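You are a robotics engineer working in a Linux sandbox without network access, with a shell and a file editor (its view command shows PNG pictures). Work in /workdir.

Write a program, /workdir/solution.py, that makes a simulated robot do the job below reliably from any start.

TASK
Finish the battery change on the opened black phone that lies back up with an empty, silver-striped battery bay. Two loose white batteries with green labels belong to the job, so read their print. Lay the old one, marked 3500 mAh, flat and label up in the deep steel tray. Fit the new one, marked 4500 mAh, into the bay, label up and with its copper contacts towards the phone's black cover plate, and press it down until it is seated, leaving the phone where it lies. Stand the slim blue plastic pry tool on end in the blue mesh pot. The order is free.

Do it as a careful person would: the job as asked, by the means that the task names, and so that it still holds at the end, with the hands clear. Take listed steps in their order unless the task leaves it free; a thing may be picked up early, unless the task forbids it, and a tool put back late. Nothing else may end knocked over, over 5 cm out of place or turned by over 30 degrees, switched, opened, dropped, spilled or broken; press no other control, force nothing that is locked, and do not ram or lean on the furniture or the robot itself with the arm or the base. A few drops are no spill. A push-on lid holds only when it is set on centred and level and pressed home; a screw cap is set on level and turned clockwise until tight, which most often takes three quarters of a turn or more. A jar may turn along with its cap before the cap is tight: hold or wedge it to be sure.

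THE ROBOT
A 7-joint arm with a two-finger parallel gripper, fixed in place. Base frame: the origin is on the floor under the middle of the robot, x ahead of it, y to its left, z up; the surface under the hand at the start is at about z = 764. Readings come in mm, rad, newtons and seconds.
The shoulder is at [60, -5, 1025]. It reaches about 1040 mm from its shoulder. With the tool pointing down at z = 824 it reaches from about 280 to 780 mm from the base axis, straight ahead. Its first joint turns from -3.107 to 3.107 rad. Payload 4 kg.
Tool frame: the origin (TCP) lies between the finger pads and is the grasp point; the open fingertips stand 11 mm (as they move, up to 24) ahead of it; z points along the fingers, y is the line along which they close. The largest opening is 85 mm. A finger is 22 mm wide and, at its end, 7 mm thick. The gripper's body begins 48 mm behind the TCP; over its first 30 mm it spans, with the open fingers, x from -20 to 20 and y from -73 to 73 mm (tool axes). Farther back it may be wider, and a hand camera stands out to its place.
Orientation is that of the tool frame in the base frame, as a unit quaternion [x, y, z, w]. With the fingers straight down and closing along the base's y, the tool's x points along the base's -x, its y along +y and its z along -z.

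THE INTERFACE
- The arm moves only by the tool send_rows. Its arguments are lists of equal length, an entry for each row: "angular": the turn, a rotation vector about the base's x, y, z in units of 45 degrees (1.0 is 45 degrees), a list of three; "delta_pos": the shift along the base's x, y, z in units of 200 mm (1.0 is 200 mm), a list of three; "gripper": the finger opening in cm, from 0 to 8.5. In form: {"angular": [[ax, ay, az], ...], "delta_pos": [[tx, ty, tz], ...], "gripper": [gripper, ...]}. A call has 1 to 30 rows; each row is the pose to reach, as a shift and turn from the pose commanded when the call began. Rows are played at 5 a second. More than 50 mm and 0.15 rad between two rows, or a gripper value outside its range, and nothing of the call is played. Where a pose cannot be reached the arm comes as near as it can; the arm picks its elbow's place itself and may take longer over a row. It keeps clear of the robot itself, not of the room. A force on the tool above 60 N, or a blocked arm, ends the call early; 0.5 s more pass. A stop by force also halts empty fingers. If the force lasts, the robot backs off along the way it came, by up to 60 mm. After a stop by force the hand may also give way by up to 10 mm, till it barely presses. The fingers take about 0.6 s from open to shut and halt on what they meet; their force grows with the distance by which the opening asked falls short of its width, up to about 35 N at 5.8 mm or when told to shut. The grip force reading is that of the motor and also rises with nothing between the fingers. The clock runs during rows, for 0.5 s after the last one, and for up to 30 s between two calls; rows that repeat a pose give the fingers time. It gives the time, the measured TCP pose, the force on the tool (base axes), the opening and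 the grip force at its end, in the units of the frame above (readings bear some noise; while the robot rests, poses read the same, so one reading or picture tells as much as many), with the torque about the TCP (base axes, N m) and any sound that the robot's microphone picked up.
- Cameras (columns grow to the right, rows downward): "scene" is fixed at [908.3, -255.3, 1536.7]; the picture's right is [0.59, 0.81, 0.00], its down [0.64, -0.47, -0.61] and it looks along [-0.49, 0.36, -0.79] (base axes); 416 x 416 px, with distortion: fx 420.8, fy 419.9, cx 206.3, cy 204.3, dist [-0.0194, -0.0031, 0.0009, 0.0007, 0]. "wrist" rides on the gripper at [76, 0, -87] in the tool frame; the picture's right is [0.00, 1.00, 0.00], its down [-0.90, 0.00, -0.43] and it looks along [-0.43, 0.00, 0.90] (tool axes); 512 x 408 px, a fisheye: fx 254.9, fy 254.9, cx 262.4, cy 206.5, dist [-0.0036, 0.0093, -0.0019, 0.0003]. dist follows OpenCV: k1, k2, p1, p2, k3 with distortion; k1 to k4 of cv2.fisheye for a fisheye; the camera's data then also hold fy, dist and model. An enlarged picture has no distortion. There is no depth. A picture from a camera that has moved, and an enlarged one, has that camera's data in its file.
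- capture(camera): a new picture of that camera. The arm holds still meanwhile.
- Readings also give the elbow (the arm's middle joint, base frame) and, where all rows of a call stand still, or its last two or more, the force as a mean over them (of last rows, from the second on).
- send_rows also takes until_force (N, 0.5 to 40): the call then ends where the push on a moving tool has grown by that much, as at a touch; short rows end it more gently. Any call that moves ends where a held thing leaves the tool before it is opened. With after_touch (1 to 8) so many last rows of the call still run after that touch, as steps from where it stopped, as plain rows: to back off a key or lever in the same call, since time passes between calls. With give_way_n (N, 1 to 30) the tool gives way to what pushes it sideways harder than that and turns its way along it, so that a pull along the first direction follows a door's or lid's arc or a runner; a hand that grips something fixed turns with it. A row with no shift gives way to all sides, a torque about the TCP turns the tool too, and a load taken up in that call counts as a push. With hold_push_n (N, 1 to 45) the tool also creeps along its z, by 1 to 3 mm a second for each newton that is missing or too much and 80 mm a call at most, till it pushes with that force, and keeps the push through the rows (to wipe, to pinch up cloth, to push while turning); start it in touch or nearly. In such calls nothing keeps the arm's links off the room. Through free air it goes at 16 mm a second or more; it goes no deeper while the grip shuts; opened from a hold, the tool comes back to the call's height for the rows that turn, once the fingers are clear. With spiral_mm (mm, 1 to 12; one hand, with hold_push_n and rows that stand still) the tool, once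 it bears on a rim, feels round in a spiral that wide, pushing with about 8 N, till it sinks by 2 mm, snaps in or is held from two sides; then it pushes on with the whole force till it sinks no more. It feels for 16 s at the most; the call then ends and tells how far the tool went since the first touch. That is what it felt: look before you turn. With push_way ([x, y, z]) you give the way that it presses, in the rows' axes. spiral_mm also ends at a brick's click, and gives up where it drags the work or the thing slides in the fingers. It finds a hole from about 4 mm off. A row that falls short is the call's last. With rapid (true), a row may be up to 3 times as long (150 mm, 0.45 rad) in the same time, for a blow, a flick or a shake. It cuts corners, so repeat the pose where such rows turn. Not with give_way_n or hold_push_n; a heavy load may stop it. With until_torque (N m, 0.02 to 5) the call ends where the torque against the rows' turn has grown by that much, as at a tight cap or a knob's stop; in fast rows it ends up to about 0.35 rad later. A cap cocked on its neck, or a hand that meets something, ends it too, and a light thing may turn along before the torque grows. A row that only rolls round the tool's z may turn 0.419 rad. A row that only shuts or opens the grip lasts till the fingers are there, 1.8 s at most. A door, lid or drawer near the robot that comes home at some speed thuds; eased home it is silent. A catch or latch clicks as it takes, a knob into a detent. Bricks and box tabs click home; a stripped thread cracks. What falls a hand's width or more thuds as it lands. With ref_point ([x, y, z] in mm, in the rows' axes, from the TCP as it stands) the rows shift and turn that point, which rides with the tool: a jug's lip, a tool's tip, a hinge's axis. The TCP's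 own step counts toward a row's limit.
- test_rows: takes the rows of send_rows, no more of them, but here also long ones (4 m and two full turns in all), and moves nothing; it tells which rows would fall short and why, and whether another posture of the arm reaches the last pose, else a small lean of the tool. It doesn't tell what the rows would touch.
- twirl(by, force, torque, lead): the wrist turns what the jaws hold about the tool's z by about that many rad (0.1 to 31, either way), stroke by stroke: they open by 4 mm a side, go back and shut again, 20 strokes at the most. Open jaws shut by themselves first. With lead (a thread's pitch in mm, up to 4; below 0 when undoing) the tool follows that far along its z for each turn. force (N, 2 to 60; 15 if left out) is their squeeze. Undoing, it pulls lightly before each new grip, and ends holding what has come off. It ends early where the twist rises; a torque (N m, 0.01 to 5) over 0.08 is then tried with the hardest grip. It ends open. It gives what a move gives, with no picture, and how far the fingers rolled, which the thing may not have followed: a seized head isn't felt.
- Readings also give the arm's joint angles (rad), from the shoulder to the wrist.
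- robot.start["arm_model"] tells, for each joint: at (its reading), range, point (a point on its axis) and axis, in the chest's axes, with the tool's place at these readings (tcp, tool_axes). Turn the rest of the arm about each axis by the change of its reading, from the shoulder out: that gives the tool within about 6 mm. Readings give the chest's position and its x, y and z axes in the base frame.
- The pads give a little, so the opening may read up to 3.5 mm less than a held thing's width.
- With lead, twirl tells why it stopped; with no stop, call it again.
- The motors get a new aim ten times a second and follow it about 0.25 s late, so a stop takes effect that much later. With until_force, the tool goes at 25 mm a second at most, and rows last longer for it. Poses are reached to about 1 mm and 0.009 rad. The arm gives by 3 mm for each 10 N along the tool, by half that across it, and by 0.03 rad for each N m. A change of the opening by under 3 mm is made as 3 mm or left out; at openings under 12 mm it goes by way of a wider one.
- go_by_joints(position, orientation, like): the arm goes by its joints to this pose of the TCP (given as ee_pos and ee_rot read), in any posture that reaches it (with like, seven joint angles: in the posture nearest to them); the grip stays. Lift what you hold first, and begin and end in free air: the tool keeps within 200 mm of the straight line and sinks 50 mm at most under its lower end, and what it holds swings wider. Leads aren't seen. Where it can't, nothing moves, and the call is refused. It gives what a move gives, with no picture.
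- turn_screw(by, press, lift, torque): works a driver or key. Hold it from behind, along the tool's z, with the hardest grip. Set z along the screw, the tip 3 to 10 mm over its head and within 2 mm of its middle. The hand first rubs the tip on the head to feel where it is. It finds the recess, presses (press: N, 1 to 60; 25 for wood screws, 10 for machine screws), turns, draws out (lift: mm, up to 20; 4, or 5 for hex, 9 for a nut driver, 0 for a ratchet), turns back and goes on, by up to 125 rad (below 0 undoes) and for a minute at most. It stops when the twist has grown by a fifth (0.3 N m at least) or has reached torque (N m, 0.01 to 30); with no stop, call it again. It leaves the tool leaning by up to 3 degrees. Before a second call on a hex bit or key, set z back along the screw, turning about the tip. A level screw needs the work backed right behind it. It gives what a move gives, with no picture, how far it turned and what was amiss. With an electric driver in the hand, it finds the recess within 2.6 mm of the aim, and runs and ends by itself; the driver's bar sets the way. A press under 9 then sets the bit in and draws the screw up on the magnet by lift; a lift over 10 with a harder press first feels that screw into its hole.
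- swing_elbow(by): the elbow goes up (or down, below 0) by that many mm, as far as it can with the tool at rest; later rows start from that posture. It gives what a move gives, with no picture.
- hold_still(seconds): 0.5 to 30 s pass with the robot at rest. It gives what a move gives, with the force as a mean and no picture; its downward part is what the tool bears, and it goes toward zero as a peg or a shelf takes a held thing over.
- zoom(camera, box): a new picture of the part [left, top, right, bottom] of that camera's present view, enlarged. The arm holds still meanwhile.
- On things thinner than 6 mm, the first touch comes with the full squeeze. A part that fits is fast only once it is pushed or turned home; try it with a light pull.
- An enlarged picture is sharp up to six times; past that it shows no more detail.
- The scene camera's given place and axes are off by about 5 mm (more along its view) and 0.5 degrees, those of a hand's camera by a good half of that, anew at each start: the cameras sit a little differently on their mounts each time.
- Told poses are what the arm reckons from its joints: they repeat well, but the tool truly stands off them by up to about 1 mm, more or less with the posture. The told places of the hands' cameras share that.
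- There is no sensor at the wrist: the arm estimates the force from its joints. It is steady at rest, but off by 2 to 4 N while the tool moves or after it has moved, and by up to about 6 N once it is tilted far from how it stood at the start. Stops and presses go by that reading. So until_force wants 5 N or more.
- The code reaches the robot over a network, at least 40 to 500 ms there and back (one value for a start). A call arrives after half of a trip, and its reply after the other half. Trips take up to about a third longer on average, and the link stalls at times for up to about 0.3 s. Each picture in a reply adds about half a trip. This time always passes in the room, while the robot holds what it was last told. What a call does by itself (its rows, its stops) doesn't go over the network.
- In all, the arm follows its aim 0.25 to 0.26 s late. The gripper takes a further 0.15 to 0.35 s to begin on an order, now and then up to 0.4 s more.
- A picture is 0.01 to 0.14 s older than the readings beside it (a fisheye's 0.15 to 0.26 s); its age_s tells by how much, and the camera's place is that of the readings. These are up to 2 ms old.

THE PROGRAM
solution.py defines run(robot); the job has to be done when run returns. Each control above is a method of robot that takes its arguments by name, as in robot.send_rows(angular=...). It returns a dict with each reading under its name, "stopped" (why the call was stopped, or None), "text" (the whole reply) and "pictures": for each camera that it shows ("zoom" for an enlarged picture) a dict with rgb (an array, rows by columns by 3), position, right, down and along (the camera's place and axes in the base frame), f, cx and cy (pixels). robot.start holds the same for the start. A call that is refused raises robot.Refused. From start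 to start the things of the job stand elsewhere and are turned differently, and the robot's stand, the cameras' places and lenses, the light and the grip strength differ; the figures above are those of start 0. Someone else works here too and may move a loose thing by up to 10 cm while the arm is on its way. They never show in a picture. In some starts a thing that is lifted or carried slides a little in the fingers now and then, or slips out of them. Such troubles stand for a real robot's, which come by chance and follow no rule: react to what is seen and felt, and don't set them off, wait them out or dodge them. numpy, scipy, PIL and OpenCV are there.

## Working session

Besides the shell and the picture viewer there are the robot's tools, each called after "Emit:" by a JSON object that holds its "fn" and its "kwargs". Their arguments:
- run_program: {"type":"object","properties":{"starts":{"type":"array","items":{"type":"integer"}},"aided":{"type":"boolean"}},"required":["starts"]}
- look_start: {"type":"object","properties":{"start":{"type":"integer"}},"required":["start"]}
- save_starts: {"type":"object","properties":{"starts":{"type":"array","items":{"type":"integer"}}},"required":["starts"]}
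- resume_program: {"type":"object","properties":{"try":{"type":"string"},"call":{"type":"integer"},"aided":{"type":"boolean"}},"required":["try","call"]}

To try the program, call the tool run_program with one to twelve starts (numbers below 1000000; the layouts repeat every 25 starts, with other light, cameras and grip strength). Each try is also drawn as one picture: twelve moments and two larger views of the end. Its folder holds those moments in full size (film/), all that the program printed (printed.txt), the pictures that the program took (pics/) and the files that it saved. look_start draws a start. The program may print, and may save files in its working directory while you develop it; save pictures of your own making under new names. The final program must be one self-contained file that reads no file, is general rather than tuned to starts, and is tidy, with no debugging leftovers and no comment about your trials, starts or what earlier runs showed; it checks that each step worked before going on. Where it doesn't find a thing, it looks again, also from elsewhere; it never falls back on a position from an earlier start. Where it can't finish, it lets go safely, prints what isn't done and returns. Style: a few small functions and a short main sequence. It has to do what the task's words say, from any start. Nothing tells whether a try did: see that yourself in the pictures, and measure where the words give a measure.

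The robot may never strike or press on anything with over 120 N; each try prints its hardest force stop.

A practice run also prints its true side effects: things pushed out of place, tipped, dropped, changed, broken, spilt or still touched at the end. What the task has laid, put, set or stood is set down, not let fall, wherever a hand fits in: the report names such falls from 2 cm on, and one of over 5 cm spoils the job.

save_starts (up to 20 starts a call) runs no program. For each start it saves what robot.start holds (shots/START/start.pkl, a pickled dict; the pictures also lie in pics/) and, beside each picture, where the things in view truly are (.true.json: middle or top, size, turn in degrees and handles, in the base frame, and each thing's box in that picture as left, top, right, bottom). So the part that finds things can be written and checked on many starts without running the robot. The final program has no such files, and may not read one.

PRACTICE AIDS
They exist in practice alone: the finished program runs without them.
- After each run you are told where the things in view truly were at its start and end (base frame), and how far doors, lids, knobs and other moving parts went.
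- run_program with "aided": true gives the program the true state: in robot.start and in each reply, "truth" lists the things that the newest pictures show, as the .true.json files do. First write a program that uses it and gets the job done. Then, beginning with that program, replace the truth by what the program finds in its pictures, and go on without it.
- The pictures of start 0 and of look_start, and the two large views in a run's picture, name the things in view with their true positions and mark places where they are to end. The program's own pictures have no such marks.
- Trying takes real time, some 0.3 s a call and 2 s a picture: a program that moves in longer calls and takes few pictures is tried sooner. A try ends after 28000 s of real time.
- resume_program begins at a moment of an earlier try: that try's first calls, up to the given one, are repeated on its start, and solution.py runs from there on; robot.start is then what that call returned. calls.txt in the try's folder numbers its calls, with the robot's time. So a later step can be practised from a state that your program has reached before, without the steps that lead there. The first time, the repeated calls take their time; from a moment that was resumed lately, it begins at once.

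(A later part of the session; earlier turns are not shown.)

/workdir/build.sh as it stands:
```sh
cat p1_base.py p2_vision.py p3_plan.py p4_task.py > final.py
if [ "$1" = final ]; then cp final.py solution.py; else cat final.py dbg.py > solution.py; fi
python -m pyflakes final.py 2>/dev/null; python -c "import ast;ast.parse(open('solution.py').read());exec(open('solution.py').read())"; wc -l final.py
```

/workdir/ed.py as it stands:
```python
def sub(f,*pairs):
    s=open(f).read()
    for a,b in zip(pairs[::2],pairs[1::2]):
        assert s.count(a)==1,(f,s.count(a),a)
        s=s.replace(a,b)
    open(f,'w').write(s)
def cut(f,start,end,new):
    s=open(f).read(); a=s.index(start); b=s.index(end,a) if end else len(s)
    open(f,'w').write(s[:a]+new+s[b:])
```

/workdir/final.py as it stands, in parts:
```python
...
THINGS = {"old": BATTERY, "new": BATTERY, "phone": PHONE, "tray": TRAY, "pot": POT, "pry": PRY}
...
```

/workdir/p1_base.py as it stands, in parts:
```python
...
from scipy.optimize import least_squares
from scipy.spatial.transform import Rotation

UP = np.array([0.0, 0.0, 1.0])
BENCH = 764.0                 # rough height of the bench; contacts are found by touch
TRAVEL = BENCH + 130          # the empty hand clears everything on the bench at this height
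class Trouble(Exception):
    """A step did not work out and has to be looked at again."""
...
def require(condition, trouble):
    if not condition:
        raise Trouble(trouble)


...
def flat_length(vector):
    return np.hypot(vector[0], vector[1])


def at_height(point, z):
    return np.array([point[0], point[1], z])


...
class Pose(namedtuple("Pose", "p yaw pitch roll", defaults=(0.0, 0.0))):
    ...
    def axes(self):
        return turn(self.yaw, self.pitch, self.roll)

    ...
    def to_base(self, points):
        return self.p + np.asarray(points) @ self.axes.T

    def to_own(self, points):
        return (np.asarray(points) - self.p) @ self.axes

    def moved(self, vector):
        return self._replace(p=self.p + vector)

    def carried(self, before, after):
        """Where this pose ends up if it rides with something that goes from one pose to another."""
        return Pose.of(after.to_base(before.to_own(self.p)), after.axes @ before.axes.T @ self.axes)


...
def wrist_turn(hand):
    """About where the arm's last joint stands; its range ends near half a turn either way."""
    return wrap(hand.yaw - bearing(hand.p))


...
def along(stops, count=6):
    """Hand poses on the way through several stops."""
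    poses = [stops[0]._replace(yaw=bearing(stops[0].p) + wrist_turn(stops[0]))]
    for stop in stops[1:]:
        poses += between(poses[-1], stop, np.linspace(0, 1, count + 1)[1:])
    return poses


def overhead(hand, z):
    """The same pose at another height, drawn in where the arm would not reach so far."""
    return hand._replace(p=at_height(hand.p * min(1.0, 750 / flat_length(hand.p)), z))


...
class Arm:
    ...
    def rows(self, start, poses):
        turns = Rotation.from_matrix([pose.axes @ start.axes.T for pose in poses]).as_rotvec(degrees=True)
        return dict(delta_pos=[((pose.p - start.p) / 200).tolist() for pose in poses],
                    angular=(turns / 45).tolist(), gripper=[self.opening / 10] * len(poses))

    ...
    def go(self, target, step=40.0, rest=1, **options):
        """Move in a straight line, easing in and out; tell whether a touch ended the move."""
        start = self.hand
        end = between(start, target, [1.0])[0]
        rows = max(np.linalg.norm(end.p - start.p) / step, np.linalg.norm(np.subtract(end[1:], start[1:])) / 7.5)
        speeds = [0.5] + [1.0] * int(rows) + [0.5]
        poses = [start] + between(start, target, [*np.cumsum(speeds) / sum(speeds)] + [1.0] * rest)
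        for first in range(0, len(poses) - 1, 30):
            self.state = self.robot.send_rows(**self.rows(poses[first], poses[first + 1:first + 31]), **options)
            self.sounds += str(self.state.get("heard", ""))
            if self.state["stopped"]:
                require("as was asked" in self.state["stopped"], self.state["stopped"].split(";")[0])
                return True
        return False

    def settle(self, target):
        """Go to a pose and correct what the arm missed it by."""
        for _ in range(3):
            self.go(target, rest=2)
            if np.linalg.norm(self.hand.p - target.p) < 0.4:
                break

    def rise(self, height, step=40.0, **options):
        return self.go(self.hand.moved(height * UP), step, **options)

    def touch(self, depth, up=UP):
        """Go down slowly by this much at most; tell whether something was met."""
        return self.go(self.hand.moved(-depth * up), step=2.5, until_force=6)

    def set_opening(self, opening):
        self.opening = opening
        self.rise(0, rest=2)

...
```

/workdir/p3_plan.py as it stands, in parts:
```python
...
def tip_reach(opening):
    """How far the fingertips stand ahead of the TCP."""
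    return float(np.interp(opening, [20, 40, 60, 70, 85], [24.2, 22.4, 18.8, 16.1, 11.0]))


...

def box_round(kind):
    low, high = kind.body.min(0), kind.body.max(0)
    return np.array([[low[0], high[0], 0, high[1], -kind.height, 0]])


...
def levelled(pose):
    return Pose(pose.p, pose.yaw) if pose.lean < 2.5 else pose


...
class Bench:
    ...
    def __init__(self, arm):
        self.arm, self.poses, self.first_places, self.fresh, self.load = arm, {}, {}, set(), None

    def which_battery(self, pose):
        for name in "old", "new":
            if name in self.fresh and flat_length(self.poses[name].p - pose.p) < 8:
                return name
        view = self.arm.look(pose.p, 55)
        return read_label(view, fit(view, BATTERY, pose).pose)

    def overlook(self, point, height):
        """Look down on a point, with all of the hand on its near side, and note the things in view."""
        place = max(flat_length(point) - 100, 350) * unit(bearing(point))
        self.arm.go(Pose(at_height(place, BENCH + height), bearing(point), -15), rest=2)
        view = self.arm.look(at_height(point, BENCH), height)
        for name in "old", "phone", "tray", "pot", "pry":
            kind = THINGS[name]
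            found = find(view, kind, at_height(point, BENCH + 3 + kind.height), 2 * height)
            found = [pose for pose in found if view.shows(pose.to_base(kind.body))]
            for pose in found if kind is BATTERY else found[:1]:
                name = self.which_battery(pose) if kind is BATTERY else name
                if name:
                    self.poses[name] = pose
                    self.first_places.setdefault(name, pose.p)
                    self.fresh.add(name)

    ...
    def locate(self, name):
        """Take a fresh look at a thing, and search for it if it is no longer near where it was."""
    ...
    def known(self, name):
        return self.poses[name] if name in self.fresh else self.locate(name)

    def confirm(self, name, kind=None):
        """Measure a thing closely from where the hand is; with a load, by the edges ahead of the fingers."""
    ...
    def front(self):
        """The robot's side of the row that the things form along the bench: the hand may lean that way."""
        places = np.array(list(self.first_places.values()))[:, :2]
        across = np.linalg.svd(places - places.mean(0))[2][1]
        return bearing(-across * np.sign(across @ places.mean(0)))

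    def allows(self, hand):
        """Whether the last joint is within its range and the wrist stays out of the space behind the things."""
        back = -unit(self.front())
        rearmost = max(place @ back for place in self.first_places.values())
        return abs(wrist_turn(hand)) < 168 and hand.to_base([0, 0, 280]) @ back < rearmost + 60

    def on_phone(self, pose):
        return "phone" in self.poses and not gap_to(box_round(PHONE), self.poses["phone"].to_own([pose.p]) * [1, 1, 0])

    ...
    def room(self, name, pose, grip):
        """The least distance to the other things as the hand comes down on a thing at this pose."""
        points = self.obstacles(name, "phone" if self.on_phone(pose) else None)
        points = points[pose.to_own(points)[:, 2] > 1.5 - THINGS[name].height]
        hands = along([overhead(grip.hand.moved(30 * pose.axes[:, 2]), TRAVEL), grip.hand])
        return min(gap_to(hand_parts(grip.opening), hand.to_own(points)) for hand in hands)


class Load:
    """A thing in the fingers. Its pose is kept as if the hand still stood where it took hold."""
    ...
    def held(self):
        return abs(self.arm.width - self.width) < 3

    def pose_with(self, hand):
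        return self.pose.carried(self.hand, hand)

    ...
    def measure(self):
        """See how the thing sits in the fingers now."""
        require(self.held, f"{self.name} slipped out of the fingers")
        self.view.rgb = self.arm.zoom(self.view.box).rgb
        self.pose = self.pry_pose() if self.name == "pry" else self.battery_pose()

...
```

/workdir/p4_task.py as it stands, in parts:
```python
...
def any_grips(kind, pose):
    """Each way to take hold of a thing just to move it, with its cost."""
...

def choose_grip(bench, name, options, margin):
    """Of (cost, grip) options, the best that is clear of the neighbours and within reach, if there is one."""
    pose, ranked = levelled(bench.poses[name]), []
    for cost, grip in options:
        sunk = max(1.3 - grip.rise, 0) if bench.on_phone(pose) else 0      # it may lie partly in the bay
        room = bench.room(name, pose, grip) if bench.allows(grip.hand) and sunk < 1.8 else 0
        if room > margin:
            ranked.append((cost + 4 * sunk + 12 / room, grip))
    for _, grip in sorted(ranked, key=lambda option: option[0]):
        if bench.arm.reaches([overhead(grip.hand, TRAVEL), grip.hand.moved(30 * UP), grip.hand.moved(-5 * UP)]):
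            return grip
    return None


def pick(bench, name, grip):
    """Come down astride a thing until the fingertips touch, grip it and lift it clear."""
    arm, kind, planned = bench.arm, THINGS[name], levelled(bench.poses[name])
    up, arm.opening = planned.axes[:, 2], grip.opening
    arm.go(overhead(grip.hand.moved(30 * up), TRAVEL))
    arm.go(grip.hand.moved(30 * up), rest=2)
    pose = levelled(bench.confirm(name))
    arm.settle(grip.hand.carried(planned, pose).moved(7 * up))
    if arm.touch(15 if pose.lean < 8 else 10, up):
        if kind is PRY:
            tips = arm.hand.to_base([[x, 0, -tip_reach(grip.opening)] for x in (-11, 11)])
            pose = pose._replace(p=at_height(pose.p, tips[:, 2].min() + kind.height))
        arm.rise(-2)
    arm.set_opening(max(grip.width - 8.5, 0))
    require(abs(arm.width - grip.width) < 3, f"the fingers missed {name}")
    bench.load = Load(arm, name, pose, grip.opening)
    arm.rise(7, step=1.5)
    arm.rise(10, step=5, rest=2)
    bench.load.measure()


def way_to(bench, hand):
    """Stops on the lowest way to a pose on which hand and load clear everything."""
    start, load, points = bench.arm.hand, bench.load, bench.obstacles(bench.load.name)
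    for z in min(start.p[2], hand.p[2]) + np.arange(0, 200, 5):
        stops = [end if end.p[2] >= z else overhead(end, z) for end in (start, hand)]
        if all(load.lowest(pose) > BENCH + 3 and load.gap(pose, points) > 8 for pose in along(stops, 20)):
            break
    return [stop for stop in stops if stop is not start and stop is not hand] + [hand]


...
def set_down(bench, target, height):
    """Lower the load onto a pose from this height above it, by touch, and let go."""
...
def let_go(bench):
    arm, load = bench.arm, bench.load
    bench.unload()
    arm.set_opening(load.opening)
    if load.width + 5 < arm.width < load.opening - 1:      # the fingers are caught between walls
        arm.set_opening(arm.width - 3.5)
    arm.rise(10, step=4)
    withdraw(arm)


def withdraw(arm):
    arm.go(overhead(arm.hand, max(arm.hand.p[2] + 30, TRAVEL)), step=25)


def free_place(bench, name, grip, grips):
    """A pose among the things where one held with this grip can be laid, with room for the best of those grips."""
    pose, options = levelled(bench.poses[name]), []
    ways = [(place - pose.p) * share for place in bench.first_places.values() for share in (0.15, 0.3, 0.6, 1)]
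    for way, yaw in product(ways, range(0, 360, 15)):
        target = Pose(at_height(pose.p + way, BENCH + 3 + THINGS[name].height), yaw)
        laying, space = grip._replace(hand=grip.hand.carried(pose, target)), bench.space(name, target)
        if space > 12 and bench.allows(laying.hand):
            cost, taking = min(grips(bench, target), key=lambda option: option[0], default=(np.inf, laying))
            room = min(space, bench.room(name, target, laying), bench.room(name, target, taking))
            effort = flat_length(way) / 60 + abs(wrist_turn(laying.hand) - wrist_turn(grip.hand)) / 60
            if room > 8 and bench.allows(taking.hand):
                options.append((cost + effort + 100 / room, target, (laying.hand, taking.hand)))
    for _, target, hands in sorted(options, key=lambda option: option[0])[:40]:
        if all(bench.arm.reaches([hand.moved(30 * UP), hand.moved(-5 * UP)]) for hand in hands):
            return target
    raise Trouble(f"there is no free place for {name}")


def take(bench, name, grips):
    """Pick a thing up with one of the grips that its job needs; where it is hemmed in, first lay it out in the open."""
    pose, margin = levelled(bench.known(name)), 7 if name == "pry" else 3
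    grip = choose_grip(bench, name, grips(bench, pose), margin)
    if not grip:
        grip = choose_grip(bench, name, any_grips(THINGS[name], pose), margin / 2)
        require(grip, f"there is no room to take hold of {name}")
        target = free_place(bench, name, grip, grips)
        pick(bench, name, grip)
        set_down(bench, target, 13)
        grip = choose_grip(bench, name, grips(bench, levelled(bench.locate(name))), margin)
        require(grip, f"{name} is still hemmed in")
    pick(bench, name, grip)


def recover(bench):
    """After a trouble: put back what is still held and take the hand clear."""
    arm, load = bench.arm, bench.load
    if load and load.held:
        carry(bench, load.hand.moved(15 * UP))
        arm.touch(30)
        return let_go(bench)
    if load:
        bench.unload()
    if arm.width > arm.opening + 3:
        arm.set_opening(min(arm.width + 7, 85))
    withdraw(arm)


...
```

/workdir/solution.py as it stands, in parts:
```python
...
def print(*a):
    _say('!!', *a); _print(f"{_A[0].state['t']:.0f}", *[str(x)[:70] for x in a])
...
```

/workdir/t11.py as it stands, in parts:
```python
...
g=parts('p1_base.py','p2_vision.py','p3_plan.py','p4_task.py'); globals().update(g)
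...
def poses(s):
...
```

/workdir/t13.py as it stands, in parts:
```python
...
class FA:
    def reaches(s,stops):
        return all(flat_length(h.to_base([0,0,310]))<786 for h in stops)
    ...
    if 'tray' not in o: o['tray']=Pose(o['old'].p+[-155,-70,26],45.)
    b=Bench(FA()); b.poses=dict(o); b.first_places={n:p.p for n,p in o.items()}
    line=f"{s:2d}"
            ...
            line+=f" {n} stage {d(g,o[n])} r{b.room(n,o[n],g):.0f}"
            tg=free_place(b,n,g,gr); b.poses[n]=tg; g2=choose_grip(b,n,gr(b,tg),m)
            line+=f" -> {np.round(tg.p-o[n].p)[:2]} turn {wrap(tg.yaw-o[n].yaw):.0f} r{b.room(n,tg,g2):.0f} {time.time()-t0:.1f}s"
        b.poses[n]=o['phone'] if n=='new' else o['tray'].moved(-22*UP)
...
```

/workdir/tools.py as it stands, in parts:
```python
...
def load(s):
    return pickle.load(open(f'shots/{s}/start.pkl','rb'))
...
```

View /workdir/view/a.png

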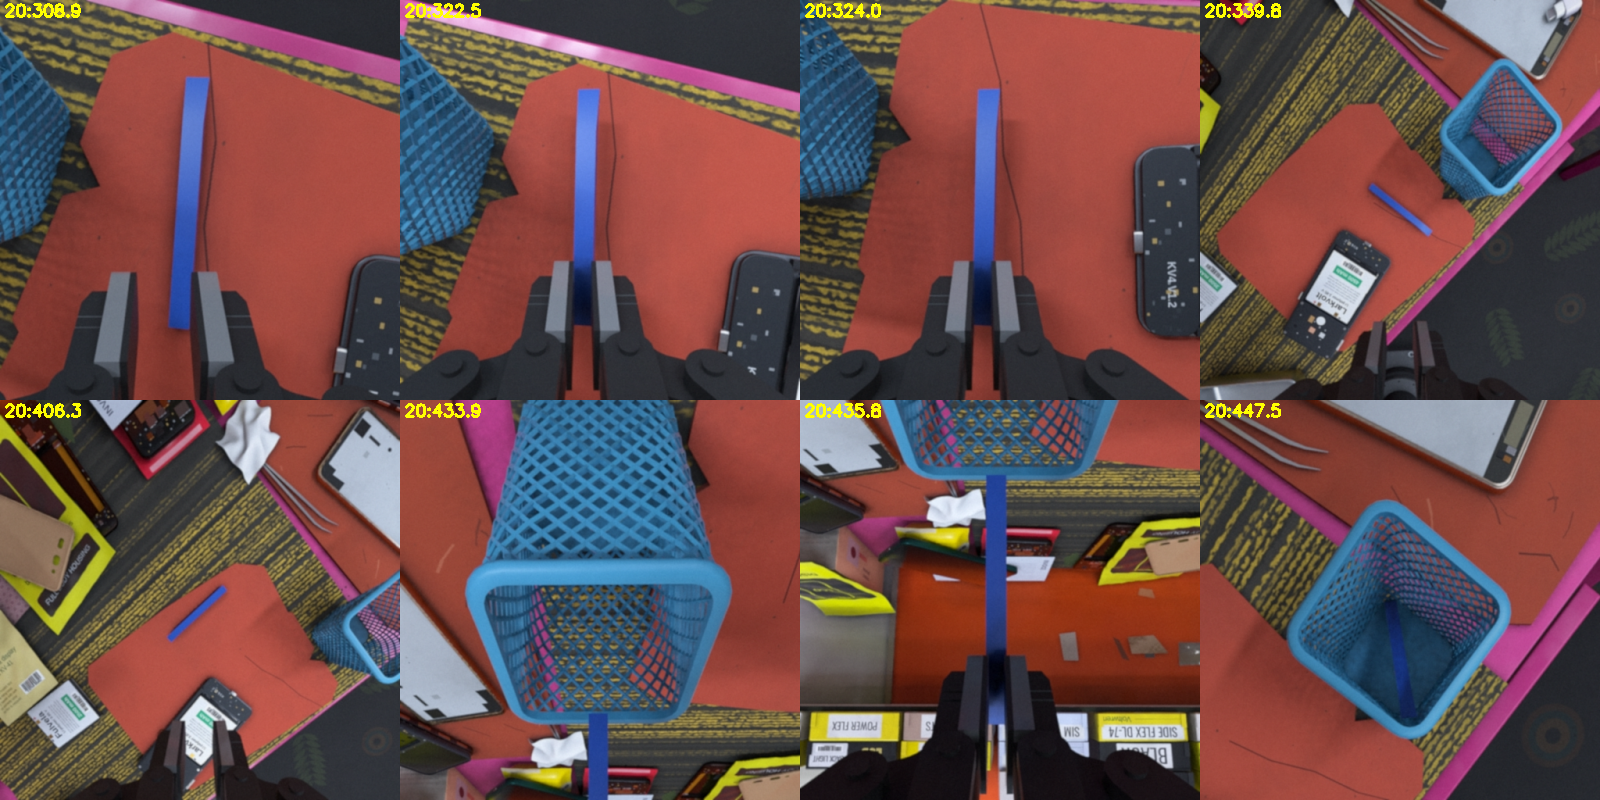

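```bash
cd /workdir; awk '$2>296 && $2<306' runs/017_start20/calls.txt | cut -c1-60 | tr '\n' ';'; cat p1_base.py > solution.py; cat >> solution.py <<'E'

def run(robot):
    arm = Arm(robot)
    arm.go(Pose(np.array([610., -50, 954]), -5, -15))
    for hand in Pose(np.array([813.8, 73.6, 796.1]), -161.0, -24.2, 10.3), Pose(np.array([760., 73.6, 796.1]), -120.0, -24.2, 10.3), Pose(np.array([813.8, 73.6, 796.1]), 0, 0, 0):
        way = along([arm.hand, hand.moved(30*UP), hand.moved(-5*UP)], 15)
        r = robot.test_rows(**arm.rows(way[0], way[1:]))
        print(r['text'], [k for k in r])
    arm.go(Pose(np.array([720., -26, 900]), -121.8, -24, 10))
    print(arm.state['text'])
    arm.go(Pose(np.array([813.8, 73.6, 900]), -165.0, -24.2, 10.3), step=25)
    print(arm.state['text'])
E
```

```text
182 298.1 s send_rows;183 298.3 s zoom;184 300.3 s test_rows;185 300.4 s test_rows;186 300.5 s test_rows;187 302.8 s test_rows;188 302.9 s test_rows;
```

Emit:
{"fn": "run_program", "kwargs": {"starts": [20]}}

```text
start 20: the program ran to its end; ended at 12 s after 6 calls; force stops 0; side effects: none; picture: runs/018_start20/film.png
truly, at the start (base frame, mm): old 3500 mAh battery middle [650.0, 227.0, 766.0], turned -45.0 degrees; inside of the steel wash tray top [474.0, 168.0, 767.0], turned 93.0 degrees; smartphone middle [620.0, 55.0, 770.0], turned 54.0 degrees; pry tool middle [705.0, -60.0, 770.0], turned -31.0 degrees; blue tool pot top [764.0, -113.0, 767.0], turned -45.0 degrees; perforated silicone pad middle [457.0, 427.0, 863.0], turned -45.0 degrees; long usb lead middle [288.0, 523.0, 836.0]; phone back cover middle [330.0, 304.0, 767.0], turned -45.0 degrees; flat usb-a plug of the hanging lead middle [419.0, 655.0, 977.0], turned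 -45.0 degrees; screen separator middle [502.0, 468.0, 814.0], turned -45.0 degrees; usb plug middle [503.0, 323.0, 767.0], turned -57.0 degrees; earbud case lid middle [534.0, 344.0, 779.0], turned to -0.0 degrees (shut 0.0, open 100.0); separator cord middle [537.0, 517.0, 836.0]; wristwatch middle [535.0, 628.0, 1031.0], turned -45.0 degrees; usb charger middle [444.0, 679.0, 977.0], turned -45.0 degrees; earbud case middle [534.0, 344.0, 767.0], turned -45.0 degrees
truly, at the end (base frame, mm): old 3500 mAh battery middle [650.0, 227.0, 766.0], turned -45.0 degrees; inside of the steel wash tray top [474.0, 168.0, 767.0], turned 93.0 degrees; smartphone middle [620.0, 55.0, 770.0], turned 54.0 degrees; pry tool middle [705.0, -60.0, 770.0], turned -31.0 degrees; blue tool pot top [764.0, -113.0, 767.0], turned -45.0 degrees; mesh tool pot middle [764.0, -113.0, 808.0], turned -45.0 degrees; small work mat top [693.0, 37.0, 767.0], turned -45.0 degrees; new 4500 mAh battery middle [782.0, 54.0, 769.0], turned -45.0 degrees; bent tweezers middle [905.0, -34.0, 765.0], turned -36.0 degrees; board shield middle [580.0, 83.0, 773.0], turned 54.0 degrees; bent tweezer leg middle [911.0, -35.0, 765.0], turned to -0.0 degrees (shut 0.0, open 5.0); sim tray middle [567.0, 66.0, 771.0], turned 144.0 degrees; crumpled tissue middle [952.0, 18.0, 773.0], its own corners [[914.0, 14.0, 764.0], [958.0, -15.0, 765.0], [992.0, 22.0, 772.0], [949.0, 53.0, 768.0]], 86% lying open; display frame middle [916.0, -141.0, 767.0], turned -32.0 degrees; shallow bench drawer middle [619.0, 143.0, 707.0], slid to 0.0 (shut 0.0, open 270.0); thick usb plug middle [906.0, -205.0, 774.0], turned 25.0 degrees
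truly, parts that move: earbud case lid turns from 0 (shut) to 100 (open) degrees: -0 at the start, -0 to -0 on the way, -0 at the end; shallow bench drawer slides from 0 (shut) to 270 (open) mm: 0 at the start, 0 to 0 on the way, 0 at the end; bent tweezer leg turns from 0 (shut) to 5 (open) degrees: -0 at the start, -0 to -0 on the way, -0 at the end
would fall short: row 11, 12, 13, 14, 15, 16, 17, 18, 19, 20, 21, 22, 23, 24, 25, 26, 27, 28, 29, 30 (row 11: joint 4 at its end (1 is at the shoulder); short by 6.0 mm and 0.052 rad; no clear posture reaches the last pose from here) ['stopped', 'text', 'would fall short', 'pictures']
would fall short: row 15, 16, 17, 18, 19, 20, 21, 22, 23, 24, 25, 26, 27, 28, 29, 30 (row 15: joint 4 at its end (1 is at the shoulder); short by 7.0 mm and 0.052 rad; no clear posture reaches the last pose from here; it does with the tool turned by [-0.122, -0.209, 0.105] rad about the base axes) ['stopped', 'text', 'would fall short', 'pictures']
would fall short: row 14, 15, 16, 17, 18, 19, 20, 21, 22, 23, 24, 25, 26, 27, 28, 29, 30 (row 14: joint 4 at its end (1 is at the shoulder); short by 10.0 mm and 0.017 rad; no clear posture reaches the last pose from here; it does with the tool turned by [0.0, -0.262, 0.0] rad about the base axes) ['stopped', 'text', 'would fall short', 'pictures']
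t: 10.6
ee_pos: [719.9, -26.0, 900.4]
ee_rot: [-0.493, 0.841, -0.176, -0.139]
contact_force: [0.8, 0.1, 1.6]
torque: [-0.07, 0.05, -0.26]
gripper_width: 85.2
gripper_force: 0.2
joint angles: [0.426, 1.248, 1.279, 0.616, -0.696, 1.651, -1.874]
elbow: [428.9, 155.9, 1152.9]
joints allow a turn about the tool's z of: [1.222, -5.236]
chest position: [-0.2, 0.0, 1024.6]
chest axes: [[1.0, 0.0, 0.0], [0.0, 1.0, 0.0], [0.0, 0.0, 1.0]]
t: 12.1
ee_pos: [734.8, -9.8, 900.3]
ee_rot: [-0.437, 0.871, -0.169, -0.147]
contact_force: [1.6, 0.6, 1.2]
torque: [0.06, 0.21, -0.17]
gripper_width: 85.2
gripper_force: 0.1
joint angles: [0.199, 1.339, 1.377, 0.042, -0.922, 1.95, -2.236]
elbow: [465.2, 71.0, 1115.1]
out of reach, approached as far as the arm can: row 2 (row 2: joint 4 at its end (1 is at the shoulder); short by 12.0 mm and 0.07 rad)
joints allow a turn about the tool's z of: [0.873, -5.236]
chest position: [-0.2, 0.0, 1024.6]
chest axes: [[1.0, 0.0, 0.0], [0.0, 1.0, 0.0], [0.0, 0.0, 1.0]]
```

```bash
cd /workdir; cat ed.py; cat > e20.py <<'E'
from ed import *
sub('p1_base.py','''            self.sounds += str(self.state.get("heard", ""))
            if self.state["stopped"]:''','''            self.sounds += str(self.state.get("heard", ""))
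            require("out of reach" not in self.state["text"], "a pose is out of the arm's reach")
            if self.state["stopped"]:''')
sub('p1_base.py','''            self.go(target, rest=2)
            if np''','''            require(not self.go(target, step=5, rest=2, until_force=15), "something is in the hand's way")
            if np''')
sub('p1_base.py','''from scipy.spatial.transform''','''from scipy.spatial import ConvexHull
from scipy.spatial.transform''')
sub('p3_plan.py','''def box_round(kind):''','''def fingertips(hand, opening):
    """The corners of the two fingers' ends."""
    return hand.to_base([[x, side * (opening / 2 + y), -tip_reach(opening)]
                         for x, y, side in product((-11, 11), (0, 7), (-1, 1))])


def box_round(kind):''')
sub('p3_plan.py','''        self.arm, self.poses, self.first_places, self.fresh, self.load = arm, {}, {}, set(), None
''','''        self.arm, self.poses, self.first_poses, self.fresh, self.load = arm, {}, {}, set(), None
        self.bad_spots = []       # where the fingers came down in vain
''')
sub('p3_plan.py','self.first_places.setdefault(name, pose.p)','self.first_poses.setdefault(name, pose)')
sub('p3_plan.py','places = np.array(list(self.first_places.values()))[:, :2]','places = np.array([pose.p[:2] for pose in self.first_poses.values()])')
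sub('p3_plan.py','rearmost = max(place @ back for place in self.first_places.values())','rearmost = max(pose.p @ back for pose in self.first_poses.values())')
sub('p3_plan.py','''    def on_phone(self, pose):''','''    def stray(self, points):
        """How far points lie outside the patch that the things first took up; other clutter may lie there."""
        sides = self.patch.equations
        return max((points[:, :2] @ sides[:, :2].T + sides[:, 2]).max(), 0)

    def on_phone(self, pose):''')
sub('p3_plan.py','''                    self.first_poses.setdefault(name, pose)
                    self.fresh.add(name)
''','''                    self.note(name, pose)
''')
sub('p3_plan.py','''                    self.poses[name] = pose
                    self.note(name, pose)
''','''                    self.note(name, pose)
''')
sub('p3_plan.py','''    def which_battery(self, pose):''','''    def note(self, name, pose):
        self.poses[name] = pose
        self.fresh.add(name)
        self.first_poses.setdefault(name, pose)
        bodies = [first.to_base(THINGS[thing].body) for thing, first in self.first_poses.items()]
        self.patch = ConvexHull(np.vstack(bodies)[:, :2])

    def which_battery(self, pose):''')
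sub('p3_plan.py','''        self.bad_spots = []       # where the fingers came down in vain
''','''        self.patch = None         # the outline round all the things where they were first seen
        self.bad_spots = []       # where the fingers came down in vain
''')
sub('p3_plan.py','''        points = points[pose.to_own(points)[:, 2] > 1.5 - THINGS[name].height]
''','''        points = np.vstack([points[pose.to_own(points)[:, 2] > 1.5 - THINGS[name].height], *self.bad_spots])
''')
sub('p3_plan.py','''        return abs(self.arm.width - self.width) < 3
''','''        return self.arm.width > self.width - 4
''')
cut('p4_task.py','def choose_grip','def way_to','''def choose_grip(bench, name, options, margin):
    """Of (cost, grip) options, the best that is clear of the bench and the neighbours and within reach, if any."""
    pose, ranked = levelled(bench.poses[name]), []
    underside = pose.to_base(THINGS[name].body)[:, 2].min() - THINGS[name].height
    for cost, grip in options:
        tips = fingertips(grip.hand, grip.opening)
        sunk = max(1.3 - grip.rise, 0) if bench.on_phone(pose) else 0      # it may lie partly in the bay
        if bench.allows(grip.hand) and sunk < 1.8 and tips[:, 2].min() > underside - 2:
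            room = bench.room(name, pose, grip)
            if room > margin:
                ranked.append((cost + 4 * sunk + 12 / room + bench.stray(tips) / 8, grip))
    return next((grip for _, grip in sorted(ranked, key=lambda option: option[0]) if in_reach(bench, grip)), None)


def in_reach(bench, grip):
    return bench.arm.reaches([overhead(grip.hand, TRAVEL), grip.hand.moved(30 * UP), grip.hand.moved(-5 * UP)])


def come_astride(bench, name, grip):
    """Come down round a thing until the fingertips touch; give its pose and how far short of it they stopped."""
    arm, planned = bench.arm, levelled(bench.poses[name])
    up, arm.opening = planned.axes[:, 2], grip.opening
    arm.go(overhead(grip.hand.moved(30 * up), TRAVEL))
    arm.go(grip.hand.moved(30 * up), rest=2)
    pose = levelled(bench.confirm(name))
    hand = grip.hand.carried(planned, pose)
    arm.settle(hand.moved(14 * up))
    touched = arm.touch(22 if pose.lean < 8 else 17, up)
    short = (arm.hand.p - hand.p) @ up
    if touched and name == "pry":      # its height is known only by touch
        pose, short = pose.moved(short * UP), 0
    return pose, short, touched


def pick(bench, name, grip):
    """Grip a thing and lift it clear. Where the fingers come down in vain, later grips keep off that spot."""
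    arm = bench.arm
    pose, short, touched = come_astride(bench, name, grip)
    if short < 6:
        arm.rise(-2 * touched)
        arm.set_opening(max(grip.width - 8.5, 0))
    if abs(arm.width - grip.width) > 3:
        bench.bad_spots.append(fingertips(arm.hand.moved(2 * UP), grip.opening))
        arm.set_opening(grip.opening)
        raise Trouble(f"the fingers missed {name}")
    bench.load = Load(arm, name, pose, grip.opening)
    arm.rise(7, step=1.5)
    arm.rise(10, step=5, rest=2)
    bench.load.measure()


''')
cut('p4_task.py','def free_place','def recover','''def free_place(bench, name, grip, grips):
    """The hand's pose for laying a thing held with this grip in the open, with room for the best of those grips."""
    pose, kind, options = levelled(bench.poses[name]), THINGS[name], []
    ways = [(first.p - pose.p) * share for first in bench.first_poses.values() for share in (0.15, 0.3, 0.5, 0.75, 1)]
    for way, yaw in product(ways, range(0, 360, 15)):
        target = Pose(at_height(pose.p + way, BENCH + 3 + kind.height), yaw)
        laying, space = grip._replace(hand=grip.hand.carried(pose, target)), bench.space(name, target)
        if space > 12 and bench.allows(laying.hand):
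            cost, taking = min(grips(bench, target), key=lambda option: option[0], default=(np.inf, laying))
            room = min(space, bench.room(name, target, laying), bench.room(name, target, taking))
            effort = flat_length(way) / 60 + abs(wrist_turn(laying.hand) - wrist_turn(grip.hand)) / 60
            spots = np.vstack([target.to_base(kind.body), *(fingertips(*each[:2]) for each in (laying, taking))])
            if room > 8 and bench.allows(taking.hand):
                options.append((cost + effort + 100 / room + bench.stray(spots), laying, taking))
    for _, laying, taking in sorted(options, key=lambda option: option[0])[:60]:
        if in_reach(bench, laying) and in_reach(bench, taking):
            return laying.hand
    raise Trouble(f"there is no free place for {name}")


def take(bench, name, grips):
    """Pick a thing up with one of the grips that its job needs; where it is hemmed in, first lay it out in the open."""
    pose, margin = levelled(bench.known(name)), 7 if name == "pry" else 3
    grip = choose_grip(bench, name, grips(bench, pose), margin)
    if not grip:
        grip = choose_grip(bench, name, any_grips(THINGS[name], pose), margin / 2)
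        if not grip:
            bench.bad_spots.clear()
            raise Trouble(f"there is no room to take hold of {name}")
        hand = free_place(bench, name, grip, grips)
        pick(bench, name, grip)
        set_down(bench, bench.load.pose_with(hand), 13)
        grip = choose_grip(bench, name, grips(bench, levelled(bench.locate(name))), margin)
        require(grip, f"{name} is still hemmed in")
    pick(bench, name, grip)


''')
sub('p4_task.py','''    if arm.width > arm.opening + 3:
        arm.set_opening(min(arm.width + 7, 85))
    withdraw(arm)''','''    withdraw(arm)''')
sub('t13.py','b.poses=dict(o); b.first_places={n:p.p for n,p in o.items()}','[b.note(n,p) for n,p in o.items()]')
sub('t13.py','tg=free_place(b,n,g,gr);','tg=o[n].carried(g.hand,free_place(b,n,g,gr));')
sub('t13.py','''r{b.room(n,tg,g2):.0f} ''','''r{b.room(n,tg,g2):.0f} s{b.stray(tg.to_base(THINGS[n].body)):.0f} ''')
E
python e20.py && sh build.sh && python t13.py
```

```text
def sub(f,*pairs):
    s=open(f).read()
    for a,b in zip(pairs[::2],pairs[1::2]):
        assert s.count(a)==1,(f,s.count(a),a)
        s=s.replace(a,b)
    open(f,'w').write(s)
def cut(f,start,end,new):
    s=open(f).read(); a=s.index(start); b=s.index(end,a) if end else len(s)
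    open(f,'w').write(s[:a]+new+s[b:])
995 final.py
 1 new [0. 0.]/135/0/0/85 r19 pry stage [37. -0.]/-136/-24/-0/15 r13 -> [-33.  31.] turn 1 r19 s0 6.2s
 4 pry stage [0. 0.]/71/0/0/15 r29 -> [-5. 17.] turn -26 r32 s0 8.0s
 5 new [0. 0.]/135/0/0/85 r23 pry stage [0. 0.]/35/0/0/15 r6 -> [ 17. -15.] turn 10 r25 s0 4.9s
 6 pry stage [-37.   0.]/-118/-24/0/15 r9 -> [-7. 17.] turn 133 r26 s0 4.7s
 7 pry stage [0. 0.]/77/0/0/15 r28 -> [0. 0.] turn -32 r23 s0 6.5s
 8 new [ 7. -0.]/-135/12/0/68 r24
 9 pry stage [0. 0.]/85/0/0/15 r23 -> [-9. 12.] turn -40 r22 s0 7.9s
10 pry stage [-37.  -0.]/-124/-24/0/15 r18 -> [-32.  30.] turn -11 r29 s0 6.4s
11 pry stage [0. 0.]/-85/0/0/15 r19 -> [-8. 40.] turn -50 r28 s0 8.5s
13 pry stage [0. 0.]/64/0/0/15 r10 -> [-2. 18.] turn -19 r31 s0 8.8s
19 pry stage [0. 0.]/-80/0/0/15 r20 -> [-4. 17.] turn -55 r30 s0 8.4s
20 pry stage [37.  4.]/-121/-24/10/15 r14 -> [ 77. 115.] turn 121 r34 s0 5.5s
23 pry stage [37. -0.]/-112/0/0/15 r23 -> [-22.  27.] turn -23 r22 s0 7.9s
```

```bash
cd /workdir; python - <<'E'
from ed import *
sub('p4_task.py','    if abs(arm.width - grip.width) > 3:','    if short >= 6 or abs(arm.width - grip.width) > 3:')
E
sh build.sh
```

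```text
995 final.py
```

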